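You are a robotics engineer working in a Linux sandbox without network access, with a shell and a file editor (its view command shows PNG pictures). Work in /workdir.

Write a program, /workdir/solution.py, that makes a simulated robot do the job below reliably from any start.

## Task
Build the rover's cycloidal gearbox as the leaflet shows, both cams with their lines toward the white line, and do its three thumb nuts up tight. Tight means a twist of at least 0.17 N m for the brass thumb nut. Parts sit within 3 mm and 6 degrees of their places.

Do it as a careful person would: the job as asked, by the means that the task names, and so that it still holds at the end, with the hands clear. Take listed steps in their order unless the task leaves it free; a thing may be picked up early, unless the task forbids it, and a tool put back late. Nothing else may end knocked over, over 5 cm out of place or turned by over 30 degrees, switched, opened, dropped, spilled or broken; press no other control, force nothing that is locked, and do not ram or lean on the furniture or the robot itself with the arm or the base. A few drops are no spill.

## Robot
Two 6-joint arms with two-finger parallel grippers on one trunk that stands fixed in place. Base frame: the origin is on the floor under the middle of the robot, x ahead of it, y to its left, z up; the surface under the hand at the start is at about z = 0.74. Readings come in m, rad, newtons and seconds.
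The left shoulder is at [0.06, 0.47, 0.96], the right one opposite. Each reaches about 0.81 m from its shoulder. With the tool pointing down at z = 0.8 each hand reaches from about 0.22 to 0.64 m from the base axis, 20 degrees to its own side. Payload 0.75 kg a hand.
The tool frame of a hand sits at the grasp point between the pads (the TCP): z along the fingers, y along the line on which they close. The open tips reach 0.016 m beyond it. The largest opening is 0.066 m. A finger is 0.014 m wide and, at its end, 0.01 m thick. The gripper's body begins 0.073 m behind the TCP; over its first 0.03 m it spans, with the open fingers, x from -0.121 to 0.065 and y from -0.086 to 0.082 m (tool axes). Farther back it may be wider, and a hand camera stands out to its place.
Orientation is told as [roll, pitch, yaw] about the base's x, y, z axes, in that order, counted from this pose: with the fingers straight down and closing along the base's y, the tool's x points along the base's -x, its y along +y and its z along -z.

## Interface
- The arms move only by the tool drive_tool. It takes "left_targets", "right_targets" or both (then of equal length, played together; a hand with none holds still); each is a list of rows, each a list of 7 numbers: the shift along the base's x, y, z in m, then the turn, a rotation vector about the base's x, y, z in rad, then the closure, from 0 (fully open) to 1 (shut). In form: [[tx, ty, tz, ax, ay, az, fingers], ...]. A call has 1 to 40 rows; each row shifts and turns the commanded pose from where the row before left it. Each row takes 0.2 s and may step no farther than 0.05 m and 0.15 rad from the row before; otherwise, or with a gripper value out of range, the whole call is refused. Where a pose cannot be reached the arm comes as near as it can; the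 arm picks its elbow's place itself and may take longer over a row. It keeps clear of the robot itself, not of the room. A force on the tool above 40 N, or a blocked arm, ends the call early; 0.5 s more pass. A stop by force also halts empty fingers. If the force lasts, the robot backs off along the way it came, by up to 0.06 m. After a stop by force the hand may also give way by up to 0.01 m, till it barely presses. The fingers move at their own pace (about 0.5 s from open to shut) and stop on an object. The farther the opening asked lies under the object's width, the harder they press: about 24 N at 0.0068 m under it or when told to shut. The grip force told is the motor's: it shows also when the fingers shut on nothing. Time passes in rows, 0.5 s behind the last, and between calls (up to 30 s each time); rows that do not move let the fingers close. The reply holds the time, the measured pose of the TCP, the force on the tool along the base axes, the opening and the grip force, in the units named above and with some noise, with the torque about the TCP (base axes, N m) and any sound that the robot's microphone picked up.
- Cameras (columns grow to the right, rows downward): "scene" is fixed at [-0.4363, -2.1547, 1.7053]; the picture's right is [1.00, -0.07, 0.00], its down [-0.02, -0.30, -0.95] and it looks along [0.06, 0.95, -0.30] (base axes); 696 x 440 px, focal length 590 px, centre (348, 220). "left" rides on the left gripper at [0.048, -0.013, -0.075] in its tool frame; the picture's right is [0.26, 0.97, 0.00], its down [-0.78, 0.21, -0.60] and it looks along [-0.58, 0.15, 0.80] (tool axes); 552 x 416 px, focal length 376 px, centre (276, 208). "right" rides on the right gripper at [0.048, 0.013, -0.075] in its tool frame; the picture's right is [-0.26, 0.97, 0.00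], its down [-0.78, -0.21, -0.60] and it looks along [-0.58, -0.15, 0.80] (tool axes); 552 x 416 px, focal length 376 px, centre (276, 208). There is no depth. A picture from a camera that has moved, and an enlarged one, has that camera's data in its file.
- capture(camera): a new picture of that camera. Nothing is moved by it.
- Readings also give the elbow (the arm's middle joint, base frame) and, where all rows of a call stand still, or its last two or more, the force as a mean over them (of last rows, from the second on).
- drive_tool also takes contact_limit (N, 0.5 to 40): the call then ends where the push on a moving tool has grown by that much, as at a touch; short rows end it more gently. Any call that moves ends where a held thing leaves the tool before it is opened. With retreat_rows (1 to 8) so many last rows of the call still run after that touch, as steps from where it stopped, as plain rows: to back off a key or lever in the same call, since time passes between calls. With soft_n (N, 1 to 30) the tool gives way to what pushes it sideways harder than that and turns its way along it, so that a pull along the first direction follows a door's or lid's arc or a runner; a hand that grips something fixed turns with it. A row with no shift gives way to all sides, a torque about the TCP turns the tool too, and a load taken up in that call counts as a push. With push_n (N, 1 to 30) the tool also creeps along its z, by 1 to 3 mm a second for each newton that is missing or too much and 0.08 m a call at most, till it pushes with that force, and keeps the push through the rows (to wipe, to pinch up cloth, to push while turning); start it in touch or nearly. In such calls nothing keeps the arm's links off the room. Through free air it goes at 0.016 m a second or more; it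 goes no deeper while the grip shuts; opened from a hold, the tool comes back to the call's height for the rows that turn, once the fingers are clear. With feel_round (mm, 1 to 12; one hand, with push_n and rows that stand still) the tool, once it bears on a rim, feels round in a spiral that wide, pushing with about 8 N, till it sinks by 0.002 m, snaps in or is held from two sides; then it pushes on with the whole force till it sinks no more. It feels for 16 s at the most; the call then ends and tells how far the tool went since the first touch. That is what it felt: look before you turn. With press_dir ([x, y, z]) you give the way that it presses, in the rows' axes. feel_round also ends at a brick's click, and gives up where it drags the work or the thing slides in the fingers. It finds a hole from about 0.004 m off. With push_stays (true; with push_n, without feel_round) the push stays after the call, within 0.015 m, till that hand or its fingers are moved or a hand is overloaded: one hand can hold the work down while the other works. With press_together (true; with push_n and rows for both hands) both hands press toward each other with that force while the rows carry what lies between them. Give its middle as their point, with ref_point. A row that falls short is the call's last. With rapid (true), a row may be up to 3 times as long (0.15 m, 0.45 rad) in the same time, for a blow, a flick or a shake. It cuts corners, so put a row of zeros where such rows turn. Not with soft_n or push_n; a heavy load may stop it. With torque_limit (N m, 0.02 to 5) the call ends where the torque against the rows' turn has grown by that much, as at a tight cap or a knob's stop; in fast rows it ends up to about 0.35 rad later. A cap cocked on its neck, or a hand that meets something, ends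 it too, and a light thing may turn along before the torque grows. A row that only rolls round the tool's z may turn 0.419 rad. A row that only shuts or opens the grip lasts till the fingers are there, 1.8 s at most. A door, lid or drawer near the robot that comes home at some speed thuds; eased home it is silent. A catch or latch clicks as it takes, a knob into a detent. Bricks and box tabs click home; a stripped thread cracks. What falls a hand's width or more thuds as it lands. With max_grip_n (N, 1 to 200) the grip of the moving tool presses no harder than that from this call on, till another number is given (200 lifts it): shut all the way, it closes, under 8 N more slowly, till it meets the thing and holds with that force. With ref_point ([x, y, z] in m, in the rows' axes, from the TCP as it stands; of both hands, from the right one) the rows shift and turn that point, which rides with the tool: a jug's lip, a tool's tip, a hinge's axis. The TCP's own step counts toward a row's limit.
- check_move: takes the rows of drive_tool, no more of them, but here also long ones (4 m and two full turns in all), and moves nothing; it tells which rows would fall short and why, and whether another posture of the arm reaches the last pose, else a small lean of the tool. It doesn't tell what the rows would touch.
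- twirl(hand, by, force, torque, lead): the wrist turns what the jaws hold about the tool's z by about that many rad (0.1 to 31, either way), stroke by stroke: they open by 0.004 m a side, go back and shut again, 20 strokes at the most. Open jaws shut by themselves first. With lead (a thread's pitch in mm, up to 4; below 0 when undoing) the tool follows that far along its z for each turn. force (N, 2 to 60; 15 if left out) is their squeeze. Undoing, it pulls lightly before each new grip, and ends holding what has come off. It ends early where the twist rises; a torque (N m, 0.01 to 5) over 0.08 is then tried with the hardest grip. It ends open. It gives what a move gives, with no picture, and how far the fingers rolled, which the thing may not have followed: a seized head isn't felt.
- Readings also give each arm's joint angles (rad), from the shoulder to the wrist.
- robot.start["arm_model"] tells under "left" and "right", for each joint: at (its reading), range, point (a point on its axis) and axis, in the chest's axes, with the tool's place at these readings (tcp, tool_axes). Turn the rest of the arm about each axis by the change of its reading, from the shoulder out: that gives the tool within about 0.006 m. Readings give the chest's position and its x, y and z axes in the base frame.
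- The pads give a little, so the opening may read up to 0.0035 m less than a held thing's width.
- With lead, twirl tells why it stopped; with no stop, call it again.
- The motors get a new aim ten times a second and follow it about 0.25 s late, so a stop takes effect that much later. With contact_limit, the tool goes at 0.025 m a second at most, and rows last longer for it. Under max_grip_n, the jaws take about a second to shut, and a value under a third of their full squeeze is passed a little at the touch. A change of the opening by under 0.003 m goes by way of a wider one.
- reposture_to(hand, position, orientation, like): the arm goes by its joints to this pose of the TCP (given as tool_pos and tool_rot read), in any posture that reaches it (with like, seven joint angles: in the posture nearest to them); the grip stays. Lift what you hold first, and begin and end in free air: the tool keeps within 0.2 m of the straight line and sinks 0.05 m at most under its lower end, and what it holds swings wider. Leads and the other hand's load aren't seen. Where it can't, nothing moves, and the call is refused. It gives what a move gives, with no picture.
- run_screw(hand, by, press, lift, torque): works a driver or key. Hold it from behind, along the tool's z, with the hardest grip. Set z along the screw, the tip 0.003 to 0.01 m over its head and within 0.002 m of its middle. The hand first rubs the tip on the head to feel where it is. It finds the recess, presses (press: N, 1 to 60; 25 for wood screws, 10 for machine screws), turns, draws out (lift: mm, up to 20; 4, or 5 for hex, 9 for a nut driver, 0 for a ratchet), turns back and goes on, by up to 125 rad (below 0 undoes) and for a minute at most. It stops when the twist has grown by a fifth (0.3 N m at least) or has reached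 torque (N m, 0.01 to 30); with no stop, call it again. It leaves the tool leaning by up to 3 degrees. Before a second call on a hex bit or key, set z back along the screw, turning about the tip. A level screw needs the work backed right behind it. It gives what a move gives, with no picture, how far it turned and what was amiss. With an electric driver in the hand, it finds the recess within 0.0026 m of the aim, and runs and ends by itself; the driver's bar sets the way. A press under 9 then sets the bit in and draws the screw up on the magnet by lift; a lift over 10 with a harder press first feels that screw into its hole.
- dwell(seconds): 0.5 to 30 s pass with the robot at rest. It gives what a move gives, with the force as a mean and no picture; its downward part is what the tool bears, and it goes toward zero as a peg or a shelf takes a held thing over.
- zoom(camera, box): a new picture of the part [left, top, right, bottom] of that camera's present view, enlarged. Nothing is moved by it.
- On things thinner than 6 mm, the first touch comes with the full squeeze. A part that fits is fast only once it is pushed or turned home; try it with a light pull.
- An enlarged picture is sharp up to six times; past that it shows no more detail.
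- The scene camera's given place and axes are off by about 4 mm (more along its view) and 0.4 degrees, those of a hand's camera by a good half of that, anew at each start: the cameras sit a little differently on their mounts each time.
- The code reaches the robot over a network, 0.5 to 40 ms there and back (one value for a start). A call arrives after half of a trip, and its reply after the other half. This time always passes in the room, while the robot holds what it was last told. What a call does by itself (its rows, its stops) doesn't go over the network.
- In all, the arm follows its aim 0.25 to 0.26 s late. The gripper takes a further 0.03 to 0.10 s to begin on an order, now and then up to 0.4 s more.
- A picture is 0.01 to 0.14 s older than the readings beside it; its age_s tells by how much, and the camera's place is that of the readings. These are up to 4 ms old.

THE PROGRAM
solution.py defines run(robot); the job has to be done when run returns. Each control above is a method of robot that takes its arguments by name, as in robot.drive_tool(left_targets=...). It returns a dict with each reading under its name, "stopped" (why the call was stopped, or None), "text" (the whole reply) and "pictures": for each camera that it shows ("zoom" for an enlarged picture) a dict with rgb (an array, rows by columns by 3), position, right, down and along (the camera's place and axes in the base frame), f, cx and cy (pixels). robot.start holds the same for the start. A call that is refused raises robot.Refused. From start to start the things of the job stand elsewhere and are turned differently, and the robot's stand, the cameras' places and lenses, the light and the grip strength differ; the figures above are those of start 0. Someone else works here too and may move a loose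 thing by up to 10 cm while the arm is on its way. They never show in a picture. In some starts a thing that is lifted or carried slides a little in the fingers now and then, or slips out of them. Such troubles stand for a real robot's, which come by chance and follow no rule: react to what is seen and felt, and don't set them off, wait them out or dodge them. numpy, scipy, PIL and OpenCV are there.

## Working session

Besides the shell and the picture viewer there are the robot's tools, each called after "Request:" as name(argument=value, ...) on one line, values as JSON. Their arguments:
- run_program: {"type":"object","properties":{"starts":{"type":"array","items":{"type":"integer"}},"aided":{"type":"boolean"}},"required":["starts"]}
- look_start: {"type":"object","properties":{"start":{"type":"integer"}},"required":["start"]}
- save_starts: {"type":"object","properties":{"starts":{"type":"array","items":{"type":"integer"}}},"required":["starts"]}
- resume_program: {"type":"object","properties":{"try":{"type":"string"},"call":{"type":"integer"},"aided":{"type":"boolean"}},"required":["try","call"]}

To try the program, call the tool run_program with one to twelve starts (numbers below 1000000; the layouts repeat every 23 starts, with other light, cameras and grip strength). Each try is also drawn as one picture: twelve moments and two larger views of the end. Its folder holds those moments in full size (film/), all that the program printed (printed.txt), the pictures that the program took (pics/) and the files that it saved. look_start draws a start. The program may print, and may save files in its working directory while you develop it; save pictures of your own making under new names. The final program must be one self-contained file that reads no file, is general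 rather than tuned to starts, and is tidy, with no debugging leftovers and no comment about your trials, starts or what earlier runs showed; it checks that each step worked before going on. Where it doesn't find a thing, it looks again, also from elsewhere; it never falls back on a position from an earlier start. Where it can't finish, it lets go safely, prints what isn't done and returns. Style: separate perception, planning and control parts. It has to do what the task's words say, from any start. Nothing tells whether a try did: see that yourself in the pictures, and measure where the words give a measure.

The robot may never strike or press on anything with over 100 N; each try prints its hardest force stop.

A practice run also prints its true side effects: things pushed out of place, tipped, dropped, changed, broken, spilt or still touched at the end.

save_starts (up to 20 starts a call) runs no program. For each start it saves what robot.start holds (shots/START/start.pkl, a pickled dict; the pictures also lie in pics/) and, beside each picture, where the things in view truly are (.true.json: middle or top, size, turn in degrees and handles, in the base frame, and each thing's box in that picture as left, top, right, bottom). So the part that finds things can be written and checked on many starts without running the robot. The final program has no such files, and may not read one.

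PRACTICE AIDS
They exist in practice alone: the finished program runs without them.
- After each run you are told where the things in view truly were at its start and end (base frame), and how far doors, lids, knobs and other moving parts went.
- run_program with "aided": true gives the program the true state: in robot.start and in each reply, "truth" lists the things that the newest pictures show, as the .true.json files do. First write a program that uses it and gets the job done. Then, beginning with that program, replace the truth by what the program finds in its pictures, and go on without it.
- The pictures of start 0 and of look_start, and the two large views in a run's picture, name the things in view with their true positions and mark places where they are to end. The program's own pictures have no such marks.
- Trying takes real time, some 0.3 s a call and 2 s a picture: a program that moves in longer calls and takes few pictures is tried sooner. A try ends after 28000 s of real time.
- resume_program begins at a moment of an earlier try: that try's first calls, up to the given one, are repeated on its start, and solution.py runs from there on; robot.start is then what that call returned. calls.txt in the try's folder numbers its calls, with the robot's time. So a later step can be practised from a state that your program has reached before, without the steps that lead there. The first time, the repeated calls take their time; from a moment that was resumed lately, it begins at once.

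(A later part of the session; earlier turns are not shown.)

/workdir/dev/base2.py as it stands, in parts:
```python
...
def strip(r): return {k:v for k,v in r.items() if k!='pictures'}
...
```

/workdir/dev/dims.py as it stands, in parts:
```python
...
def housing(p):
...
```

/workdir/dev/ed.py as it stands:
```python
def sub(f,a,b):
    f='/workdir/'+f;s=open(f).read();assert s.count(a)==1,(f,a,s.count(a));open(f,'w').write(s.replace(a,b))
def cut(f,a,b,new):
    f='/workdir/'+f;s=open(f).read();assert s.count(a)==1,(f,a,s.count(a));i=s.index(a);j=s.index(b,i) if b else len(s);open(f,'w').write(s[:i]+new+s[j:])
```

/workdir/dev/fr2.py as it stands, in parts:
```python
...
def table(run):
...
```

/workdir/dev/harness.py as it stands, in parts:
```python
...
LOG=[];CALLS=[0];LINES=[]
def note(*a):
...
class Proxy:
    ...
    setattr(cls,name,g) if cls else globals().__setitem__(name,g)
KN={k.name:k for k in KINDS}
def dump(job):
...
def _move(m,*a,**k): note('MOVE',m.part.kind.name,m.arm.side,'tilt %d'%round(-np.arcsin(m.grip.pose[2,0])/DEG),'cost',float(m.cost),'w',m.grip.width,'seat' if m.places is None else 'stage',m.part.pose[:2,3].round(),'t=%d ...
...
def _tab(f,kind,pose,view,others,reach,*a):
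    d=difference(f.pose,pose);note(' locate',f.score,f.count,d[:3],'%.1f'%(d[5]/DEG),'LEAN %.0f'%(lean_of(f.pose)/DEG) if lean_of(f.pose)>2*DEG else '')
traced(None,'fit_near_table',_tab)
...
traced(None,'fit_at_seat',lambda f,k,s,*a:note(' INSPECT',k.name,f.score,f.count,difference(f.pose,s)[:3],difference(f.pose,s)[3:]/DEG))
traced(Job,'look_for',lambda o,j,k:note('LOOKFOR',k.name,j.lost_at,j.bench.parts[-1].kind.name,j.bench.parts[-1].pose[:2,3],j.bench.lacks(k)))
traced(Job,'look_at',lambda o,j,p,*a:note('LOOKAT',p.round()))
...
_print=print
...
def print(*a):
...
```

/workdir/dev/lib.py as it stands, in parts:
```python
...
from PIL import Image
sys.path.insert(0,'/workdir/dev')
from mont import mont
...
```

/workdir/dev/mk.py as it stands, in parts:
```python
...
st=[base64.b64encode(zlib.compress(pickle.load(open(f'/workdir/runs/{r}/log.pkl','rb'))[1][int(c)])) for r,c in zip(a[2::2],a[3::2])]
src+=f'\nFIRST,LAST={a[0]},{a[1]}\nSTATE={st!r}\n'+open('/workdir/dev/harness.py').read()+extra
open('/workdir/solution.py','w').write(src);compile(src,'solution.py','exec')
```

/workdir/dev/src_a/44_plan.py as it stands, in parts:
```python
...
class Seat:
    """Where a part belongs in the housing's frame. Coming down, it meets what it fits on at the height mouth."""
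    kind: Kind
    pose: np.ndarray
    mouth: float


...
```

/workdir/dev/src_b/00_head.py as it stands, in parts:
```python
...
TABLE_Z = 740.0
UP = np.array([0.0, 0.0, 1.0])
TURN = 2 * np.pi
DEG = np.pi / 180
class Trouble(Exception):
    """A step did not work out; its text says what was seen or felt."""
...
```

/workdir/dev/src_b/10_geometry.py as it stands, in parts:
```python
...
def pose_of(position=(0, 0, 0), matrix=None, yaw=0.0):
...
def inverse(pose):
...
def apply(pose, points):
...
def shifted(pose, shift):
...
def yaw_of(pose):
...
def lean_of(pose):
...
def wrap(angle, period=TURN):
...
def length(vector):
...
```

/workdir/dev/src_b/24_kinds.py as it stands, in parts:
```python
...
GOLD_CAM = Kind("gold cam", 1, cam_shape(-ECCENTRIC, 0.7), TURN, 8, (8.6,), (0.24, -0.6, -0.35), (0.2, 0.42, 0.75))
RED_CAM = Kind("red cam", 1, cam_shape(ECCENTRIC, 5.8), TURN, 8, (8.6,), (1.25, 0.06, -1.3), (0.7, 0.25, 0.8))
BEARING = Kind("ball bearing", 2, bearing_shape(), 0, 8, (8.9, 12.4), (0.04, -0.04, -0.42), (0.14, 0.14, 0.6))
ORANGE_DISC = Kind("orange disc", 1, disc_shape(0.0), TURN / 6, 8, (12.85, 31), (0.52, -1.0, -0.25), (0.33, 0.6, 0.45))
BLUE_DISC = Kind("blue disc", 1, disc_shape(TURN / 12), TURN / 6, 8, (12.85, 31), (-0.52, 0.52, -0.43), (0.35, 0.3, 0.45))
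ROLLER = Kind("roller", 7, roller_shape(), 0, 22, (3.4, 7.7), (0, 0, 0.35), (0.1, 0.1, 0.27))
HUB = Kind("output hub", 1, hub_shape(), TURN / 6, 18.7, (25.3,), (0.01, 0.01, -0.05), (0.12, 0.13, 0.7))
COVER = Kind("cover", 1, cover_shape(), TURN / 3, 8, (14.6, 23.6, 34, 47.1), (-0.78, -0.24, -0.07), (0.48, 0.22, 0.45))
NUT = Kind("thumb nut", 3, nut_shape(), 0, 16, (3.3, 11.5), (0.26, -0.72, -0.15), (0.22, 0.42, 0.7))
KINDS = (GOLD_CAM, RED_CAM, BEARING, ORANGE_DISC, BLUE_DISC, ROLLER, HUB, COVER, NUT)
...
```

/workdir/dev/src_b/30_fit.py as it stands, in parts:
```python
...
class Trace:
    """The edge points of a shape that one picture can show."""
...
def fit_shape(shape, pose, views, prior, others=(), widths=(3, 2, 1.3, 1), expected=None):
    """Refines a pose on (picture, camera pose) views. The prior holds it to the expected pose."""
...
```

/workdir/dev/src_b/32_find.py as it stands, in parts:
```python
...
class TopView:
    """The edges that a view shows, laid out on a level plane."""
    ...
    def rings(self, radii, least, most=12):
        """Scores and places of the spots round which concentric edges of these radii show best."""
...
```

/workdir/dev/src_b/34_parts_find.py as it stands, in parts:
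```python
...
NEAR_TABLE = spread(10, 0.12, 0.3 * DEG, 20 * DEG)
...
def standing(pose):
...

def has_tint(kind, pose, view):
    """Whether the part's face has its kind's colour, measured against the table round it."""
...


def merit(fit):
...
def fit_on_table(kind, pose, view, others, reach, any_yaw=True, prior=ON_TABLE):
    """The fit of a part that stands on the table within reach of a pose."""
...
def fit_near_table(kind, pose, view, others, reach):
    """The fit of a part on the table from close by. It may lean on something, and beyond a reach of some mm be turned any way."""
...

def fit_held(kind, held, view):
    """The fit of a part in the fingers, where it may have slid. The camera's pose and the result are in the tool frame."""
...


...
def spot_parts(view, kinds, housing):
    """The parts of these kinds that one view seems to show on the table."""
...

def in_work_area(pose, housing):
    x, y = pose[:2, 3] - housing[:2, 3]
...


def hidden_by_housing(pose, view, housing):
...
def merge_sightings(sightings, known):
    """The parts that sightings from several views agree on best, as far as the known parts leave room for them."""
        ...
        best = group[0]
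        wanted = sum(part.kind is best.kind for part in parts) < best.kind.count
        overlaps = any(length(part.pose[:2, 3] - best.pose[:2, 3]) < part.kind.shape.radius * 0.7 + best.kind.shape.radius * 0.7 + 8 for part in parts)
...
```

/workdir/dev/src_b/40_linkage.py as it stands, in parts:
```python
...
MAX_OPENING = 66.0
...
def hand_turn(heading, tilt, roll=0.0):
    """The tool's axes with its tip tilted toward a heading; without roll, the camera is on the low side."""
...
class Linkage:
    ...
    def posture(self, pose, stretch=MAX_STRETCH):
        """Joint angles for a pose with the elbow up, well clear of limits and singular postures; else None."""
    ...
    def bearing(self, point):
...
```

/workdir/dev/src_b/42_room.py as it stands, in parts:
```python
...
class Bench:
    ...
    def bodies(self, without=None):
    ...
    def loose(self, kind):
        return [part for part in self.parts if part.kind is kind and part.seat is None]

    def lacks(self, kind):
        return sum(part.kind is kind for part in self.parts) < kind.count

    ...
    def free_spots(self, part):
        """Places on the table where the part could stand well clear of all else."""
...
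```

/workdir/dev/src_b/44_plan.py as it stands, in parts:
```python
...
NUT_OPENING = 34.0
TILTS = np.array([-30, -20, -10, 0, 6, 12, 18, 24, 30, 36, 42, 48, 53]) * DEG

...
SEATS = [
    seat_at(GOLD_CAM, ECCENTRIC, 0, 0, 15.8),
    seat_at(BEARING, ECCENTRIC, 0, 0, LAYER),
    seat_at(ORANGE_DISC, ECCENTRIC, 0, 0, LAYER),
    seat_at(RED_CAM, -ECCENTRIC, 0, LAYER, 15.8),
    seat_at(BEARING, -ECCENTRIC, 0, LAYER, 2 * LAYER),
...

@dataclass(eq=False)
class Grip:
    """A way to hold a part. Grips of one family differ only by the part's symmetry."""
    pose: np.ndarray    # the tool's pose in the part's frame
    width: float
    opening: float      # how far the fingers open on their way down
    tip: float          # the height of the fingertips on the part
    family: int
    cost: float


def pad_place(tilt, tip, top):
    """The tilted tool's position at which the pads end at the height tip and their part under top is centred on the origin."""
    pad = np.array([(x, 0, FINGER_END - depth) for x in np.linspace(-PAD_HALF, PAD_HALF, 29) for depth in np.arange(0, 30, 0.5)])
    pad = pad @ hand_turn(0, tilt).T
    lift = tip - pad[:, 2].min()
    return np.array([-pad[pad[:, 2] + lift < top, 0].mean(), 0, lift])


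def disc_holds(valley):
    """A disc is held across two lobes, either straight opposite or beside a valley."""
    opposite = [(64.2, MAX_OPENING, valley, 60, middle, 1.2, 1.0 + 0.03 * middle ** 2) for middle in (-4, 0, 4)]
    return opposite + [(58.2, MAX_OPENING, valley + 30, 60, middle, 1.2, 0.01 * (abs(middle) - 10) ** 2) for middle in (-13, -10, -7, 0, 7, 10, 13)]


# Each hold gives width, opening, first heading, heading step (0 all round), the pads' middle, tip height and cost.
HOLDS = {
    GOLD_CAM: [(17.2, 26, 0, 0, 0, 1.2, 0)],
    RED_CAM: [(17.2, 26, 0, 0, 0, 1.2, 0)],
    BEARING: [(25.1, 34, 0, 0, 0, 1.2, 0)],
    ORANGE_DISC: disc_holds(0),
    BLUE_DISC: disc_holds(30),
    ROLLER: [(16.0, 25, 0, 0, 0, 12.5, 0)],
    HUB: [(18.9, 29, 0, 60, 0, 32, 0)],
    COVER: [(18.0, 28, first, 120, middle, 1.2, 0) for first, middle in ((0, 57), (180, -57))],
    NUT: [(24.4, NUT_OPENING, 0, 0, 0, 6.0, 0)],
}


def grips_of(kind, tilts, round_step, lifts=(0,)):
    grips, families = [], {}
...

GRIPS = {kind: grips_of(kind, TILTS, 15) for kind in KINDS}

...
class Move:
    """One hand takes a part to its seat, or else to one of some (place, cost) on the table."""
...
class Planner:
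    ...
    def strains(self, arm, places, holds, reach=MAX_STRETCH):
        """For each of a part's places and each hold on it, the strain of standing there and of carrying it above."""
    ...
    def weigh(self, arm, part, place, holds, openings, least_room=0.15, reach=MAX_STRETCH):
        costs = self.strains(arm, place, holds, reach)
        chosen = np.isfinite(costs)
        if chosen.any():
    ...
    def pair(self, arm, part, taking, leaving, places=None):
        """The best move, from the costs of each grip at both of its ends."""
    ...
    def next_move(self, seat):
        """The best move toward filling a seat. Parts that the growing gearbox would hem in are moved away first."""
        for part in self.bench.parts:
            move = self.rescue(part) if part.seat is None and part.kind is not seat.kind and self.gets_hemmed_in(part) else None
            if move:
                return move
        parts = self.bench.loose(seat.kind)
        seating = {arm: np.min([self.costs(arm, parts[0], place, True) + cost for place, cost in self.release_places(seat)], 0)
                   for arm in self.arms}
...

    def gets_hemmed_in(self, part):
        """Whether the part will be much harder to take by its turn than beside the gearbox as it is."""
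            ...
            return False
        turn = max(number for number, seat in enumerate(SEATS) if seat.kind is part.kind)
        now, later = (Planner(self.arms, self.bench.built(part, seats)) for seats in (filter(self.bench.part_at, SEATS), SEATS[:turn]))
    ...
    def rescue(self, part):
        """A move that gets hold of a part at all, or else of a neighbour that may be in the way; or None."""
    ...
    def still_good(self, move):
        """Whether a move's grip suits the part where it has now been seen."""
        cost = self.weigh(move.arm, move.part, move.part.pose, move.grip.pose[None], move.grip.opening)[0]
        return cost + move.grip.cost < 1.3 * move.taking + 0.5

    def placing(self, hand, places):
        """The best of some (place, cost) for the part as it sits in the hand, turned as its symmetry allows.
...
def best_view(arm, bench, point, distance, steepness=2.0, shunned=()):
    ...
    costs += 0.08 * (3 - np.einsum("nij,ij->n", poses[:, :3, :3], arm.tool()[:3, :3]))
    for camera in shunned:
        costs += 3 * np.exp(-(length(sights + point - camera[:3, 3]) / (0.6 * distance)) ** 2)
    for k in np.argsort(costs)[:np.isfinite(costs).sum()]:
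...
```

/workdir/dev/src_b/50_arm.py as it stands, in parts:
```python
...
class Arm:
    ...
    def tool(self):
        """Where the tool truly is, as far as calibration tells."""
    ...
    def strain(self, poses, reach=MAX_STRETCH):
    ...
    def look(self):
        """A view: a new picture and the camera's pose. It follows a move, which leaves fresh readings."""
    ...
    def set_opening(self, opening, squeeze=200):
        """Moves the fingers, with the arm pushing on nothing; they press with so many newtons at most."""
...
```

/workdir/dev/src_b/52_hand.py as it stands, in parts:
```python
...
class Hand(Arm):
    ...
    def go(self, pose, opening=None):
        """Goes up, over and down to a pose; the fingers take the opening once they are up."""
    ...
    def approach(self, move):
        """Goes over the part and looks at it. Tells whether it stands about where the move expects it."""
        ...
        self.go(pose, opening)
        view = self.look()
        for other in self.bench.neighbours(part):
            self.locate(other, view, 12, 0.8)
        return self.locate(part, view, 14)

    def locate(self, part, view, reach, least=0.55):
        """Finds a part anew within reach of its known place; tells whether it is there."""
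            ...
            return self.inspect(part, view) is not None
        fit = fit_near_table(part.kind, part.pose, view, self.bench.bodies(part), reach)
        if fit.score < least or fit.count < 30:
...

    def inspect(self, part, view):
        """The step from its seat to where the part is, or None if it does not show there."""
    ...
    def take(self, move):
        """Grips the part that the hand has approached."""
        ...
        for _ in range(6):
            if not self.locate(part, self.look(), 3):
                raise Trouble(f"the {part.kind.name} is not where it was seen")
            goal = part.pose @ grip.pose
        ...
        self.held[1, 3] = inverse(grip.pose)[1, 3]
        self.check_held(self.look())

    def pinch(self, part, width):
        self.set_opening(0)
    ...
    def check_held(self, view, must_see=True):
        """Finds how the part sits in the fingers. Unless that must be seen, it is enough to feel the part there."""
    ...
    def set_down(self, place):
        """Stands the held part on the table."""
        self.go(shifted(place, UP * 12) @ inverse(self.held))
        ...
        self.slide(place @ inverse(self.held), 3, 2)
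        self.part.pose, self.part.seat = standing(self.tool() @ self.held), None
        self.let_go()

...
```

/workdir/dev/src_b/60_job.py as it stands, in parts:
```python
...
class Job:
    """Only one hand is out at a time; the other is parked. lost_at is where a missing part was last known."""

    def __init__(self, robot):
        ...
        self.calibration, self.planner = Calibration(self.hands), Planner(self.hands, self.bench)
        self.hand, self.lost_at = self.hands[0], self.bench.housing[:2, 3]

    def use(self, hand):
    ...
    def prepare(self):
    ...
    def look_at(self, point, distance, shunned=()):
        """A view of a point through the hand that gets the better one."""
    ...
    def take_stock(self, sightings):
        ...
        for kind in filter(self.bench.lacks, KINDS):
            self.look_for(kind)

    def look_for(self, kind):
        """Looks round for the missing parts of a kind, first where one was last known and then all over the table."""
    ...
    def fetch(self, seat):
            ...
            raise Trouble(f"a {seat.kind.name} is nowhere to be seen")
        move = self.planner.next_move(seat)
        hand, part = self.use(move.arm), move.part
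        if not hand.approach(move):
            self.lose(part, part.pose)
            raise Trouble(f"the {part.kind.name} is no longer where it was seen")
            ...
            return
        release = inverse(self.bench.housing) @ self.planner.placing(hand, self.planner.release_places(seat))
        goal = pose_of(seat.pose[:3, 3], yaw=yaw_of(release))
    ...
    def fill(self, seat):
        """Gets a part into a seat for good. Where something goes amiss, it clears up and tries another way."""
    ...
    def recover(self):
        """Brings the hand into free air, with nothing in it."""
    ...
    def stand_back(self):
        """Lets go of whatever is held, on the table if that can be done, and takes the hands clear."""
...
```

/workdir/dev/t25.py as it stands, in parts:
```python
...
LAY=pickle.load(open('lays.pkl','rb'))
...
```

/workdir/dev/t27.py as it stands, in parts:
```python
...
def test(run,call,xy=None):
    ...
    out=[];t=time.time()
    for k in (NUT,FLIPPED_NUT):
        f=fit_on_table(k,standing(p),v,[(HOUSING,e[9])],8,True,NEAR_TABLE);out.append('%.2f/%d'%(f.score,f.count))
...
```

View /workdir/pics/a.png

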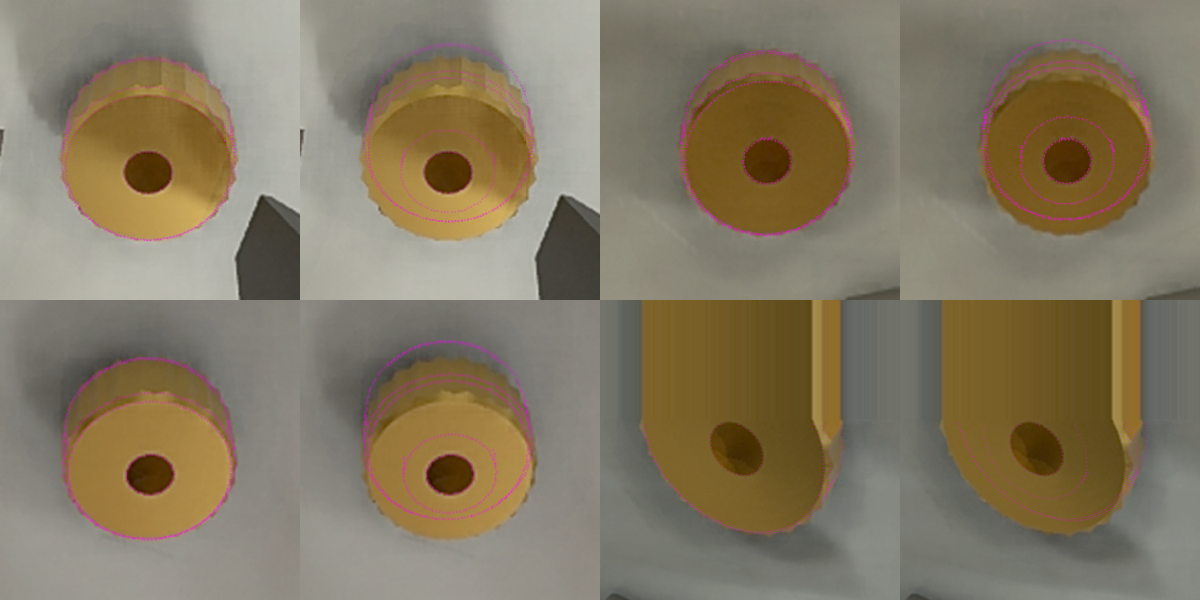

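```bash
cd /workdir && cat > /tmp/e2.py <<'EOF'
import sys;sys.path.insert(0,'/workdir/dev')
from ed import *
F='src/34_parts_find.py'
sub(F,'''def has_tint(''','''def come_to_rest(kind, pose):
    """The kind and the pose that a part is left with when it is let go on the table at this pose."""
    own = pose @ kind.frame
    rest = min(kind.rests, key=lambda rest: abs(lean_of(rest.frame) - lean_of(own)))
    if rest is kind:
        return kind, standing(pose)
    return rest, standing(pose_of(apply(own, UP * kind.upright.shape.top / 2), yaw=np.arctan2(own[1, 2], own[0, 2])))


def has_tint(''')
sub(F,'''def fit_held(''','''def fit_any_rest(kind, pose, view, others, reach):
    """The way of resting that suits a part's looks best, and its fit. The one that the part was known in is favoured."""
    fits = {kind: fit_near_table(kind, pose, view, others, reach)}
    for rest in kind.rests:
        if rest is not kind and reach > 5 and fits[kind].count > 100 and fits[kind].score < 0.88:
            fits[rest] = fit_near_table(rest, pose, view, others, reach)
    best = max(fits, key=lambda rest: merit(fits[rest]) + 0.08 * (rest is kind))
    return best, fits[best]


def in_sight(kind, pose, view, others):
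    return len(Trace(kind.shape, pose, *view, others).points) > 60


def fit_held(''')
sub(F,'''def in_work_area(''','''def spot_fallen(view, kind, housing):
    """The parts of a kind that one view seems to show on the table, however they have come to rest."""
    found, size = [], kind.shape.radius
    for _, xy in TopView(view, TABLE_Z + 0.7 * size, 1.0, 480).rings(np.linspace(0.7, 1.2, 4) * size, 0.06, 25):
        pose = pose_of((*xy, TABLE_Z))
        if in_work_area(pose, housing) and not hidden_by_housing(pose, view, housing) and has_tint(kind.rests[-1], pose, view):
            fit, rest = max(((fit_on_table(rest, pose, view, (), 9), rest) for rest in kind.rests), key=lambda each: merit(each[0]))
            if has_tint(rest, fit.pose, view):
                found.append(Part(rest, fit.pose, fit.score))
    return found


def in_work_area(''')
sub(F,"wanted = sum(part.kind is best.kind for part in parts) < best.kind.count","wanted = sum(part.kind.upright is best.kind.upright for part in parts) < best.kind.count")

F='src/42_room.py'
sub(F,"if part.kind is kind and part.seat is None]","if part.kind.upright is kind and part.seat is None]")
sub(F,"sum(part.kind is kind for part in self.parts)","sum(part.kind.upright is kind for part in self.parts)")

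F='src/44_plan.py'
sub(F,'''    pose: np.ndarray    # the tool's pose in the part's frame
''','''    kind: Kind
    pose: np.ndarray    # the tool's pose in the part's frame
''')
cut(F,'def disc_holds','GRIPS = ','''@dataclass
class Hold:
    """Where the pads go on a part: at middle along a heading, first and then every step degrees (0 all round).

    They cover it from the height tip up to top, or else up to its own top."""
    width: float
    opening: float
    tip: float = 1.2
    top: float = np.inf
    first: int = 0
    step: int = 0
    middle: float = 0.0
    cost: float = 0.0


def disc_holds(valley):
    """A disc is held across two lobes, either straight opposite or beside a valley."""
    opposite = [Hold(64.2, MAX_OPENING, first=valley, step=60, middle=middle, cost=1.0 + 0.03 * middle ** 2) for middle in (-4, 0, 4)]
    return opposite + [Hold(58.2, MAX_OPENING, first=valley + 30, step=60, middle=middle, cost=0.01 * (abs(middle) - 10) ** 2)
                       for middle in (-13, -10, -7, 0, 7, 10, 13)]


HOLDS = {
    GOLD_CAM: [Hold(17.2, 26)],
    RED_CAM: [Hold(17.2, 26)],
    BEARING: [Hold(25.1, 34)],
    ORANGE_DISC: disc_holds(0),
    BLUE_DISC: disc_holds(30),
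    ROLLER: [Hold(16.0, 25, 12.5)],
    LYING_ROLLER: [Hold(16.0, 25, 1.2, 12, step=180)],
    HUB: [Hold(18.9, 29, 32, step=60)],
    COVER: [Hold(18.0, 28, first=first, step=120, middle=middle) for first, middle in ((0, 57), (180, -57))],
    NUT: [Hold(24.4, NUT_OPENING, 6.0)],
    ASKEW_NUT: [Hold(24.4, NUT_OPENING, 4.5, 16, step=180)],
    LYING_NUT: [Hold(24.4, NUT_OPENING, 4.0, 16, step=180)],
    FLIPPED_NUT: [Hold(24.4, NUT_OPENING, 1.2, 10)],
}


def grips_of(kind, tilts, round_step, lifts=(0,)):
    grips, families = [], {}
    for (number, hold), lift, tilt in itertools.product(enumerate(HOLDS[kind]), lifts, tilts):
        tip, top = hold.tip + lift, min(hold.top, kind.shape.top - 0.7)
        if top - tip < 4.2:
            continue
        pose = pose_of(pad_place(tilt, tip, top) + (hold.middle, 0, 0), hand_turn(0, tilt))
        for heading in range(hold.first, hold.first + 360, hold.step or round_step):
            family = families.setdefault((number, lift, tilt, heading % round(kind.period / DEG) if kind.period else 0), len(families))
            cost = hold.cost + 0.4 * lift + (tilt / 0.5) ** 2
            grips.append(Grip(kind, pose_of(yaw=heading * DEG) @ pose, hold.width, hold.opening, tip, family, cost))
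    return grips


''')
sub(F,"GRIPS = {kind: grips_of(kind, TILTS, 15) for kind in KINDS}","GRIPS = {kind: grips_of(kind, TILTS, 15) for kind in HOLDS}")
sub(F,'''        costs = self.strains(arm, place, holds, reach)
''','''        place = shifted(place, UP * max(TABLE_Z - place[2, 3], 0))
        costs = self.strains(arm, place, holds, reach)
''')
sub(F,'''            move = self.rescue(part) if part.seat is None and part.kind is not seat.kind and self.gets_hemmed_in(part) else None
            if move:
                return move
        parts = self.bench.loose(seat.kind)
''','''            move = self.rescue(part) if part.seat is None and part.kind.upright is not seat.kind and self.gets_hemmed_in(part) else None
            if move:
                return move
        parts = [part for part in self.bench.loose(seat.kind) if part.kind is seat.kind]
        if not parts:
            return self.righting(self.bench.loose(seat.kind)[0])
''')
sub(F,"for number, seat in enumerate(SEATS) if seat.kind is part.kind)","for number, seat in enumerate(SEATS) if seat.kind is part.kind.upright)")
sub(F,'''    def gets_hemmed_in(''','''    def righting(self, part):
        """The best move that tips a fallen part a quarter turn at most toward standing, or else lays it handier for that.

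        The part may be let go short of its next rest, since it falls into that by itself."""
        shape, moves = part.kind.shape, []
        goal = max(shape.lean - 90 * DEG, 0)
        leans = [(goal + short * DEG, (short / 8) ** 2) for short in (0, 5, 10, 14)] + [(shape.lean, 30 + 1e3 * part.staged)]
        for arm in self.arms:
            taking, spots = self.costs(arm, part, part.pose), self.crosswise(arm, part)
            places = [(spot @ shape.frame_at(lean) @ inverse(shape.frame), cost) for spot in spots for lean, cost in leans]
            for some in (places[k::len(leans)] for k in range(len(leans))):
                moves.append(self.pair(arm, part, taking, np.min([self.costs(arm, part, place, True) + cost for place, cost in some], 0), places))
        best = min(moves, key=lambda move: move.cost)
        move = best if np.isfinite(best.cost) else self.rescue(part)
        if move is None:
            raise Trouble(f"there is no room to take hold of the {part.kind.name}")
        return move

    def crosswise(self, arm, part):
        """Roomy places on the table whose x lies across the arm's way, so that the hand can tilt far along it to both sides."""
        spots = self.bench.free_spots(part)
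        crowding = sum(np.maximum(shape.radius + 130 - length(spots - pose[:2, 3]), 0) for shape, pose in self.bench.bodies(part))
        costs = abs(length(spots - arm.linkage.shoulder[:2]) - 450) + crowding + abs(spots[:, 0] - 400) / 3
        return [pose_of((*spot, TABLE_Z), yaw=arm.linkage.bearing(spot) + yaw * DEG)
                for spot in spots[np.argsort(costs)[:4]] for yaw in (-110, -90, -70, 70, 90, 110)]

    def gets_hemmed_in(''')
sub(F,"        return cost + move.grip.cost < 1.3 * move.taking + 0.5","        return move.grip.kind is move.part.kind and cost + move.grip.cost < 1.3 * move.taking + 0.5")
sub(F,'''    for camera in shunned:
''','''    passing = point + np.linspace(0, 1, 40)[:, None, None] * sights - bench.housing[:3, 3]
    screened = (length(passing[..., :2]) < 72) & (passing[..., 2] < STUD_TOP)
    costs += 4 * (screened.any(0) & (length(passing[0, :, :2]) > 72))
    for camera in shunned:
''')
sub(F,"TILTS = np.array([-30,","TILTS = np.array([-36, -30,")

F='src/52_hand.py'
cut(F,'''        fit = fit_near_table(part.kind, part.pose, view''','''    def inspect(''','''        kind, fit = fit_any_rest(part.kind, part.pose, view, self.bench.bodies(part), reach)
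        if fit.score < least or fit.count < 30:
            return False
        turn = yaw_of(fit.pose) - yaw_of(part.pose)
        pose = fit.pose @ pose_of(yaw=(wrap(turn, kind.period) if kind.period else 0) - turn)
        part.kind, part.pose = kind, pose if lean_of(pose) > 2 * DEG else pose_of(pose[:3, 3], yaw=yaw_of(pose))
        return True

''')
sub(F,'''            if not self.locate(part, self.look(), 3):
''','''            view = self.look()
            if not self.locate(part, view, 3, 0.42) and in_sight(part.kind, part.pose, view, self.bench.bodies(part)):
''')
sub(F,'''        self.check_held(self.look())

    def pinch''','''        view = self.look()
        self.check_held(view, in_sight(part.kind, part.pose, view, self.bench.bodies(part)))

    def pinch''')
sub(F,'''        """Stands the held part on the table."""''','''        """Puts the held part on the table."""''')
sub(F,'''        self.part.pose, self.part.seat = standing(self.tool() @ self.held), None
''','''        self.part.seat, (self.part.kind, self.part.pose) = None, come_to_rest(self.part.kind, self.tool() @ self.held)
        self.held = inverse(self.tool()) @ self.part.pose
''')

F='src/60_job.py'
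sub(F,'''lost_at is where a missing part was last known."""''','''lost is the part that went missing last, where it was last known."""''')
sub(F,"self.hand, self.lost_at = self.hands[0], self.bench.housing[:2, 3]","self.hand, self.lost = self.hands[0], None")
cut(F,'''    def look_for(''','''        move = self.planner.next_move(seat)''','''    def look_for(self, kind, first):
        """Looks round for the missing parts of a kind, first at one place and then all over the table."""
        centre = self.bench.housing[:2, 3]
        grid = [centre + (x, y) for x in (-140, 0, 135) for y in (-400, -260, -120, 0, 120, 260, 400) if x or y]
        taken = []
        for xy in [first] * 2 + sorted(grid, key=lambda xy: length(xy - first)):
            view = self.look_at(np.r_[xy, TABLE_Z], 300, taken[-1:])
            taken.append(view[1])
            seen = spot_parts(view, [kind], self.bench.housing)
            if len(kind.rests) > 1:
                seen += spot_fallen(view, kind, self.bench.housing)
            self.bench.parts = merge_sightings([part for part in seen if part.score > 0.7], self.bench.parts)
            if not self.bench.lacks(kind):
                return

    def lose(self, part, place):
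        self.bench.parts.remove(part)
        self.lost = Part(part.kind.upright, place)

    def reach(self, move):
        """Takes the move's hand over its part, which has to show from there or else from the side."""
        hand, part = self.use(move.arm), move.part
        if hand.approach(move):
            return hand
        view = self.look_at(part.pose[:3, 3], 200, [hand.tool() @ hand.mount])
        if not self.hand.locate(part, view, 14, 0.65):
            self.lose(part, part.pose)
            raise Trouble(f"the {part.kind.name} is no longer where it was seen")
        if move.grip.kind is part.kind:
            self.use(hand).approach(move)
        return hand

    def fetch(self, seat):
        """Makes one move toward filling a seat."""
        lost, self.lost = self.lost, None
        if lost:
            self.look_for(lost.kind, lost.pose[:2, 3])
        if not self.bench.loose(seat.kind):
            self.look_for(seat.kind, self.bench.housing[:2, 3])
        if not self.bench.loose(seat.kind):
            raise Trouble(f"a {seat.kind.name} is nowhere to be seen")
''')
cut(F,'''        hand, part = self.use(move.arm), move.part
        if not hand.approach(move):
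            self.lose''','''        release = inverse''','''        hand, part = self.reach(move), move.part
        if not self.planner.still_good(move):
            return
        hand.take(move)
        if move.places:
            hand.set_down(self.planner.placing(hand, move.places))
            part.staged = part.kind is move.grip.kind
            return
''')
sub(F,'''            self.look_for(kind)

    def look_for''','''            self.look_for(kind, self.bench.housing[:2, 3])

    def look_for''')
sub('dev/harness.py',"lambda o,j,k:note('LOOKFOR',k.name,j.lost_at,","lambda o,j,k,at:note('LOOKFOR',k.name,at,")
sub('dev/harness.py',"KN={k.name:k for k in KINDS}","for _k in KINDS:\n    for _r in _k.rests[1:]: _r.name='fallen%d_%s'%(round(_r.shape.lean/DEG),_k.name[-6:].strip())\nKN={r.name:r for k in KINDS for r in k.rests}")
sub('dev/harness.py',"note(' locate',f.score","note(' locate',kind.name[:9],f.score")
sub('dev/lk.py',"KN={k.name:k for k in KINDS}","for _k in KINDS:\n    for _r in _k.rests[1:]: _r.name='fallen%d_%s'%(round(_r.shape.lean/DEG),_k.name[-6:].strip())\nKN={r.name:r for k in KINDS for r in k.rests}")
EOF
python /tmp/e2.py && cd dev && sed -i 's/    for k in (NUT,FLIPPED_NUT):/    for k in (NUT,):/; s/f=fit_on_table(k,standing(p),v,\[(HOUSING,e\[9\])\],8,True,NEAR_TABLE);out.append(.*/k,f=fit_any_rest(k,p,v,[(HOUSING,e[9])],14);out.append("%.2f"%f.score);out.append(k.name[5:9]*(k is not NUT)+"!"*int((time.time()-t)\/3))/' t27.py && python t27.py
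```

```text
431 0.90/n180; 434 0.86/n180; 436 0.86/n180; 1215 0.87/n180; 1217 0.83/n180; 1221 0.84/n180; 1223 0.83/n180; 
197 0.95/; 199 0.94/; 274 0.92/; 277 0.97/; 313 0.00/; 315 0.00/; 388 0.82/!!; 434 0.93/; 437 0.91/; 756 0.91/!; 759 0.94/; 1056 0.93/!; 1058 0.92/; 1061 0.92/; 1064 0.93/; 1067 0.90/; 1070 0.90/; 1083 0.90/; 1085 0.86/!!!!; 269 0.96/; 271 0.00/; 324 0.99/; 409 0.88/; 411 0.86/!!!!; 565 0.88/; 568 0.90/; 719 0.91/; 722 0.88/; 258 0.96/; 350 0.94/; 352 0.90/; 442 0.89/; 445 0.93/; 493 0.91/; 496 0.87/!!!!; 612 0.87/!!!!; 614 0.85/!!!!; 636 0.94/; 639 0.86/!!!!; 758 0.87/n180; 761 0.91/n180; 160 0.93/; 163 0.91/; 193 0.98/; 381 0.92/; 383 0.96/; 436 0.84/!!!; 438 0.87/!!!!; 589 0.90/; 591 0.91/; 791 0.91/; 793 0.92/; 806 0.87/!!; 809 0.86/!!!!; 215 0.00/; 218 0.00/; 312 0.95/!; 372 0.95/; 374 0.84/!!!!; 493 0.89/; 496 0.90/; 661 0.88/; 664 0.89/; 178 0.94/; 191 0.97/; 194 0.98/; 284 0.96/; 396 0.00/; 399 0.00/; 452 0.85/!!!; 454 0.85/!!!!; 486 0.88/!!!!; 489 0.80/!!!!; 541 0.90/; 543 0.87/!!!!; 673 0.92/; 676 0.94/; 793 0.94/; 796 0.91/; 
```

```bash
cd /workdir && cat > /tmp/e3.py <<'EOF'
import sys;sys.path.insert(0,'/workdir/dev')
from ed import *
cut('src/34_parts_find.py','''    for rest in kind.rests:
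        if rest is not kind and reach''','''    best = max(fits, key=lambda rest''','''    for rest in sorted(kind.rests, key=lambda rest: rest.period):
        if rest is not kind and reach > 5 and fits[kind].count > 100 and max(map(merit, fits.values())) < (0.74 if rest.period else 0.86):
            fits[rest] = fit_shape(rest.shape, fit_on_table(rest, standing(pose), view, others, reach).pose, [view], NEAR_TABLE, others)
''')
EOF
python /tmp/e3.py && cat > dev/x11.py <<'EOF'

def drop(job,kind,rng):
    part=[p for p in job.bench.loose(kind) if p.kind is kind][rng.integers(100)%len([p for p in job.bench.loose(kind) if p.kind is kind])]
    costs=np.array([job.planner.costs(a,part,part.pose) for a in job.hands]);a,g=np.unravel_index(costs.argmin(),costs.shape)
    move=Move(costs.min(),job.hands[a],part,GRIPS[kind][g],costs.min())
    hand=job.reach(move);hand.take(move)
    spots=job.bench.free_spots(part)
    crowd=sum(np.maximum(shape.radius+110-length(spots-pose[:2,3]),0) for shape,pose in job.bench.bodies(part))+abs(length(spots-hand.linkage.shoulder[:2])-430)*0.3+abs(spots[:,0]-430)+rng.uniform(0,40,len(spots))
    xy=spots[crowd.argmin()]
    for _ in range(200):
        T=pose_of((*xy,740+rng.uniform(*HEIGHT)),hand_turn(hand.linkage.bearing(xy)+rng.uniform(-1.3,1.3),rng.uniform(0.3,0.9),rng.uniform(-2.7,2.7)))
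        if np.isfinite(hand.strain(T)) and hand.linkage.posture(T) is not None and job.bench.room(T[None],40,part,slack=10)[0]>1: break
    hand.go(T);note('DROP',kind.name,xy,'lean %d'%(lean_of(hand.tool()@hand.held)/DEG));hand.set_opening(45);job.lose(part,hand.tool());hand.part=None
    hand.robot.dwell(seconds=2)
class Done(Exception): pass
def right(job,kind):
    seat=[s for s in SEATS if s.kind is kind][0];nm=job.planner.next_move;seen=[]
    def next_move(seat):
        fallen=[p for p in job.bench.loose(kind) if p.kind is not kind]
        if not fallen: raise Done()
        m=job.planner.righting(fallen[0]);_move(m);seen.append(m.part.kind.name[6:9]);return m
    job.planner.next_move=next_move
    try: job.fill(seat)
    except Done: pass
    job.planner.next_move=nm
    for p in job.bench.loose(kind)[-1:]:
        v=job.look_at(p.pose[:3,3],150);ok=job.hand.locate(p,v,14)
        _print(CALLS[0],kind.name,seen,ok,p.kind.name,job.bench.lacks(kind))
HEIGHT=(70,130)
def run(robot):
    robot=Proxy(robot);states={}
    try:
        job=Job(robot);job.prepare();states[CALLS[0]]=pickle.dumps(dump(job));rng=np.random.default_rng(int(job.bench.housing[0,3]*7))
        for kind in (NUT,NUT,NUT,ROLLER,NUT,ROLLER):
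            try: drop(job,kind,rng)
            except Trouble as t: print('drop failed',t);job.recover();continue
            right(job,kind)
        job.stand_back();print('end',job.hand.reply['time_s'],'cpu %d'%time.process_time())
    except Trouble as t: print('Not done',t)
    except Exception: print('Traceback',traceback.format_exc()[-400:])
    pickle.dump((LOG,states),open('log.pkl','wb'))
EOF
cd dev && cat > t29.py <<'EOF'
from t25 import *
import time
for s in (0,3,8):
    job=job_of(LAY[s]);
    for k,yaw in((FLIPPED_NUT,0),(LYING_NUT,0),(LYING_NUT,1.5),(LYING_NUT,3),(ASKEW_NUT,1),(LYING_ROLLER,1)):
        p=job.bench.loose(k.upright)[0];p.kind=k;p.pose=pose_of(p.pose[:3,3],yaw=yaw);t=time.time()
        m=job.planner.righting(p);h=m.arm;h.part,h.grip,h.held=p,m.grip,inverse(m.grip.pose)
        pl=job.planner.placing(h,m.places);r,q=come_to_rest(k,pl)
        print(s,k.name,p.pose[:2,3].round(),h.side,'cost %.1f'%m.cost,'tilt %d'%(np.arccos(-m.grip.pose[2,2])/DEG),'then %d'%(np.arccos(-(pl@m.grip.pose)[2,2])/DEG),'lean %d'%(lean_of(pl@k.frame)/DEG),r.name,q[:2,3].round(),'%.1fs'%(time.time()-t))
        p.kind=k.upright
EOF
python t29.py
```

```text
0 fallen180_mb nut [ 328. -120.] right cost 3.5 tilt 29 then 55 lean 94 fallen90_mb nut [ 287. -197.] 15.8s
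0 fallen90_mb nut [ 328. -120.] right cost 30.1 tilt 0 then 0 lean 90 fallen90_mb nut [ 285. -105.] 2.7s
0 fallen90_mb nut [ 328. -120.] right cost 4.3 tilt 29 then 55 lean 4 thumb nut [ 285. -135.] 2.6s
0 fallen90_mb nut [ 328. -120.] right cost 7.1 tilt 36 then 40 lean 14 thumb nut [ 285. -165.] 2.9s
0 fallen46_mb nut [ 328. -120.] right cost 0.9 tilt 10 then 36 lean 0 thumb nut [ 285. -135.] 4.5s
0 fallen90_roller [373.  80.] left cost 3.4 tilt 29 then 55 lean 175 fallen90_roller [277.  73.] 2.3s
3 fallen180_mb nut [ 653. -130.] right cost 6.8 tilt 36 then 40 lean 104 fallen90_mb nut [ 425. -408.] 18.3sTraceback (most recent call last):
  File "/workdir/dev/t29.py", line 7, in <module>
    m=job.planner.righting(p);h=m.arm;h.part,h.grip,h.held=p,m.grip,inverse(m.grip.pose)
  File "/workdir/src/44_plan.py", line 216, in righting
    raise Trouble(f"there is no room to take hold of the {part.kind.name}")
lib.Trouble: there is no room to take hold of the fallen90_mb nut
```

```bash
cd /workdir && cat > /tmp/e4.py <<'EOF'
import sys;sys.path.insert(0,'/workdir/dev')
from ed import *
F='src/44_plan.py'
sub(F,'''at middle along a heading, first and then every step degrees (0 all round).

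    They cover it from the height tip up to top, or else up to its own top."""''','''at middle along a heading, first and then every step degrees (0 all round).

    The headings go out from x = centre. The pads cover the part from the height tip up to top, or up to its own top."""''')
sub(F,'''    middle: float = 0.0
''','''    middle: float = 0.0
    centre: float = 0.0
''')
sub(F,"pose_of(yaw=heading * DEG) @ pose, hold.width","pose_of((hold.centre, 0, 0), yaw=heading * DEG) @ pose, hold.width")
sub(F,"[Hold(16.0, 25, 1.2, 12, step=180)]","[Hold(16.0, 25, 1.2, 12, step=180), Hold(22.0, 31, 1.2, 12, 90, 180)]")
sub(F,"[Hold(24.4, NUT_OPENING, 4.0, 16, step=180)]","[Hold(24.4, NUT_OPENING, 4.0, 16, step=180), Hold(16.0, 26, 4.0, 16, 90, 180, centre=-2.5)]")
sub('src/34_parts_find.py','''    rest = min(kind.rests, key=lambda rest: abs(lean_of(rest.frame) - lean_of(own)))
''','''    if kind.period == TURN / 2 and own[2, 2] < 0:
        own = pose @ pose_of(yaw=kind.period) @ kind.frame
    rest = min(kind.rests, key=lambda rest: abs(lean_of(rest.frame) - lean_of(own)))
''')
EOF
python /tmp/e4.py && cd dev && sed -i 's/for s in (0,3,8)/for s in (3,8,5)/; s/((FLIPPED_NUT,0),/(/' t29.py && python t29.py
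```

```text
Traceback (most recent call last):
  File "/workdir/dev/t29.py", line 7, in <module>
    m=job.planner.righting(p);h=m.arm;h.part,h.grip,h.held=p,m.grip,inverse(m.grip.pose)
  File "/workdir/src/44_plan.py", line 217, in righting
    raise Trouble(f"there is no room to take hold of the {part.kind.name}")
lib.Trouble: there is no room to take hold of the fallen90_mb nut
```

```bash
cd /workdir && cat > /tmp/e5.py <<'EOF'
import sys;sys.path.insert(0,'/workdir/dev')
from ed import *
F='src/44_plan.py'
sub(F,'''at middle along a heading, first and then every step degrees (0 all round).

    The headings go out from x = centre. The pads cover the part from the height tip up to top, or up to its own top."""''','''at middle along a heading and aside of it, first and then every step degrees (0 all round).

    They cover the part from the height tip up to top, or else up to its own top."""''')
sub(F,"    centre: float = 0.0\n","    aside: float = 0.0\n")
sub(F,"pose_of((hold.centre, 0, 0), yaw=heading * DEG) @ pose, hold.width","pose_of(yaw=heading * DEG) @ pose, hold.width")
sub(F,"+ (hold.middle, 0, 0), hand_turn","+ (hold.middle, hold.aside, 0), hand_turn")
sub(F,'''HOLDS = {
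''','''def fallen_holds(shape, tip, top):
    """A fallen part is best held straight across its axis, but any heading will do to move it."""
    spans = {heading: apply(pose_of(yaw=-heading * DEG) @ shape.frame, shape.upright.points)[:, 1] for heading in range(0, 360, 30)}
    return [Hold(np.ptp(span), np.ptp(span) + 10, tip, top, heading, 360, aside=(span.min() + span.max()) / 2, cost=8 * (heading % 180 > 0))
            for heading, span in spans.items()]


HOLDS = {
''')
sub(F,"[Hold(16.0, 25, 1.2, 12, step=180), Hold(22.0, 31, 1.2, 12, 90, 180)]","fallen_holds(LYING_ROLLER.shape, 1.2, 12)")
sub(F,"[Hold(24.4, NUT_OPENING, 4.0, 16, step=180), Hold(16.0, 26, 4.0, 16, 90, 180, centre=-2.5)]","fallen_holds(LYING_NUT.shape, 4, 16)")
sub(F,"[Hold(24.4, NUT_OPENING, 4.5, 16, step=180)]","fallen_holds(ASKEW_NUT.shape, 4, 16)")
EOF
python /tmp/e5.py && cd dev && python t29.py
```

```text
3 fallen90_mb nut [ 653. -130.] right cost 49.2 tilt 29 then 29 lean 90 fallen90_mb nut [ 424. -286.] 14.0s
3 fallen90_mb nut [ 653. -130.] right cost 50.4 tilt 29 then 29 lean 90 fallen90_mb nut [ 424. -286.] 10.5s
3 fallen90_mb nut [ 653. -130.] right cost 50.1 tilt 36 then 36 lean 90 fallen90_mb nut [ 424. -286.] 8.3s
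3 fallen46_mb nut [ 653. -130.] right cost 34.4 tilt 36 then 36 lean 46 fallen46_mb nut [ 424. -286.] 16.6s
3 fallen90_roller [533. 161.] left cost 3.7 tilt 29 then 55 lean 5 roller [334. 104.] 9.1s
8 fallen90_mb nut [ 402. -193.] right cost 3.4 tilt 29 then 55 lean 5 thumb nut [ 438. -232.] 6.8s
8 fallen90_mb nut [ 402. -193.] right cost 30.0 tilt 0 then 0 lean 90 fallen90_mb nut [ 437. -232.] 5.9s
8 fallen90_mb nut [ 402. -193.] right cost 3.6 tilt 29 then 55 lean 5 thumb nut [ 438. -232.] 6.8s
8 fallen46_mb nut [ 402. -193.] right cost 1.0 tilt 6 then 47 lean 5 thumb nut [ 498. -292.] 13.1s
8 fallen90_roller [415. 149.] left cost 3.6 tilt 29 then 55 lean 4 roller [287. 128.] 7.7s
5 fallen90_mb nut [447. 127.] left cost 14.0 tilt 19 then 55 lean 14 thumb nut [288. 114.] 6.4s
5 fallen90_mb nut [447. 127.] left cost 4.1 tilt 29 then 55 lean 4 thumb nut [288. 114.] 5.9s
5 fallen90_mb nut [447. 127.] left cost 3.5 tilt 29 then 55 lean 4 thumb nut [288. 114.] 6.5s
5 fallen46_mb nut [447. 127.] left cost 0.7 tilt 11 then 34 lean 0 thumb nut [438. 204.] 11.4s
5 fallen90_roller [346. 138.] left cost 3.6 tilt 29 then 55 lean 4 roller [288. 114.] 5.3s
```

```bash
cd /workdir && python dev/mk.py 0 18 dev/x11.py
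```

```text
(no output)
```

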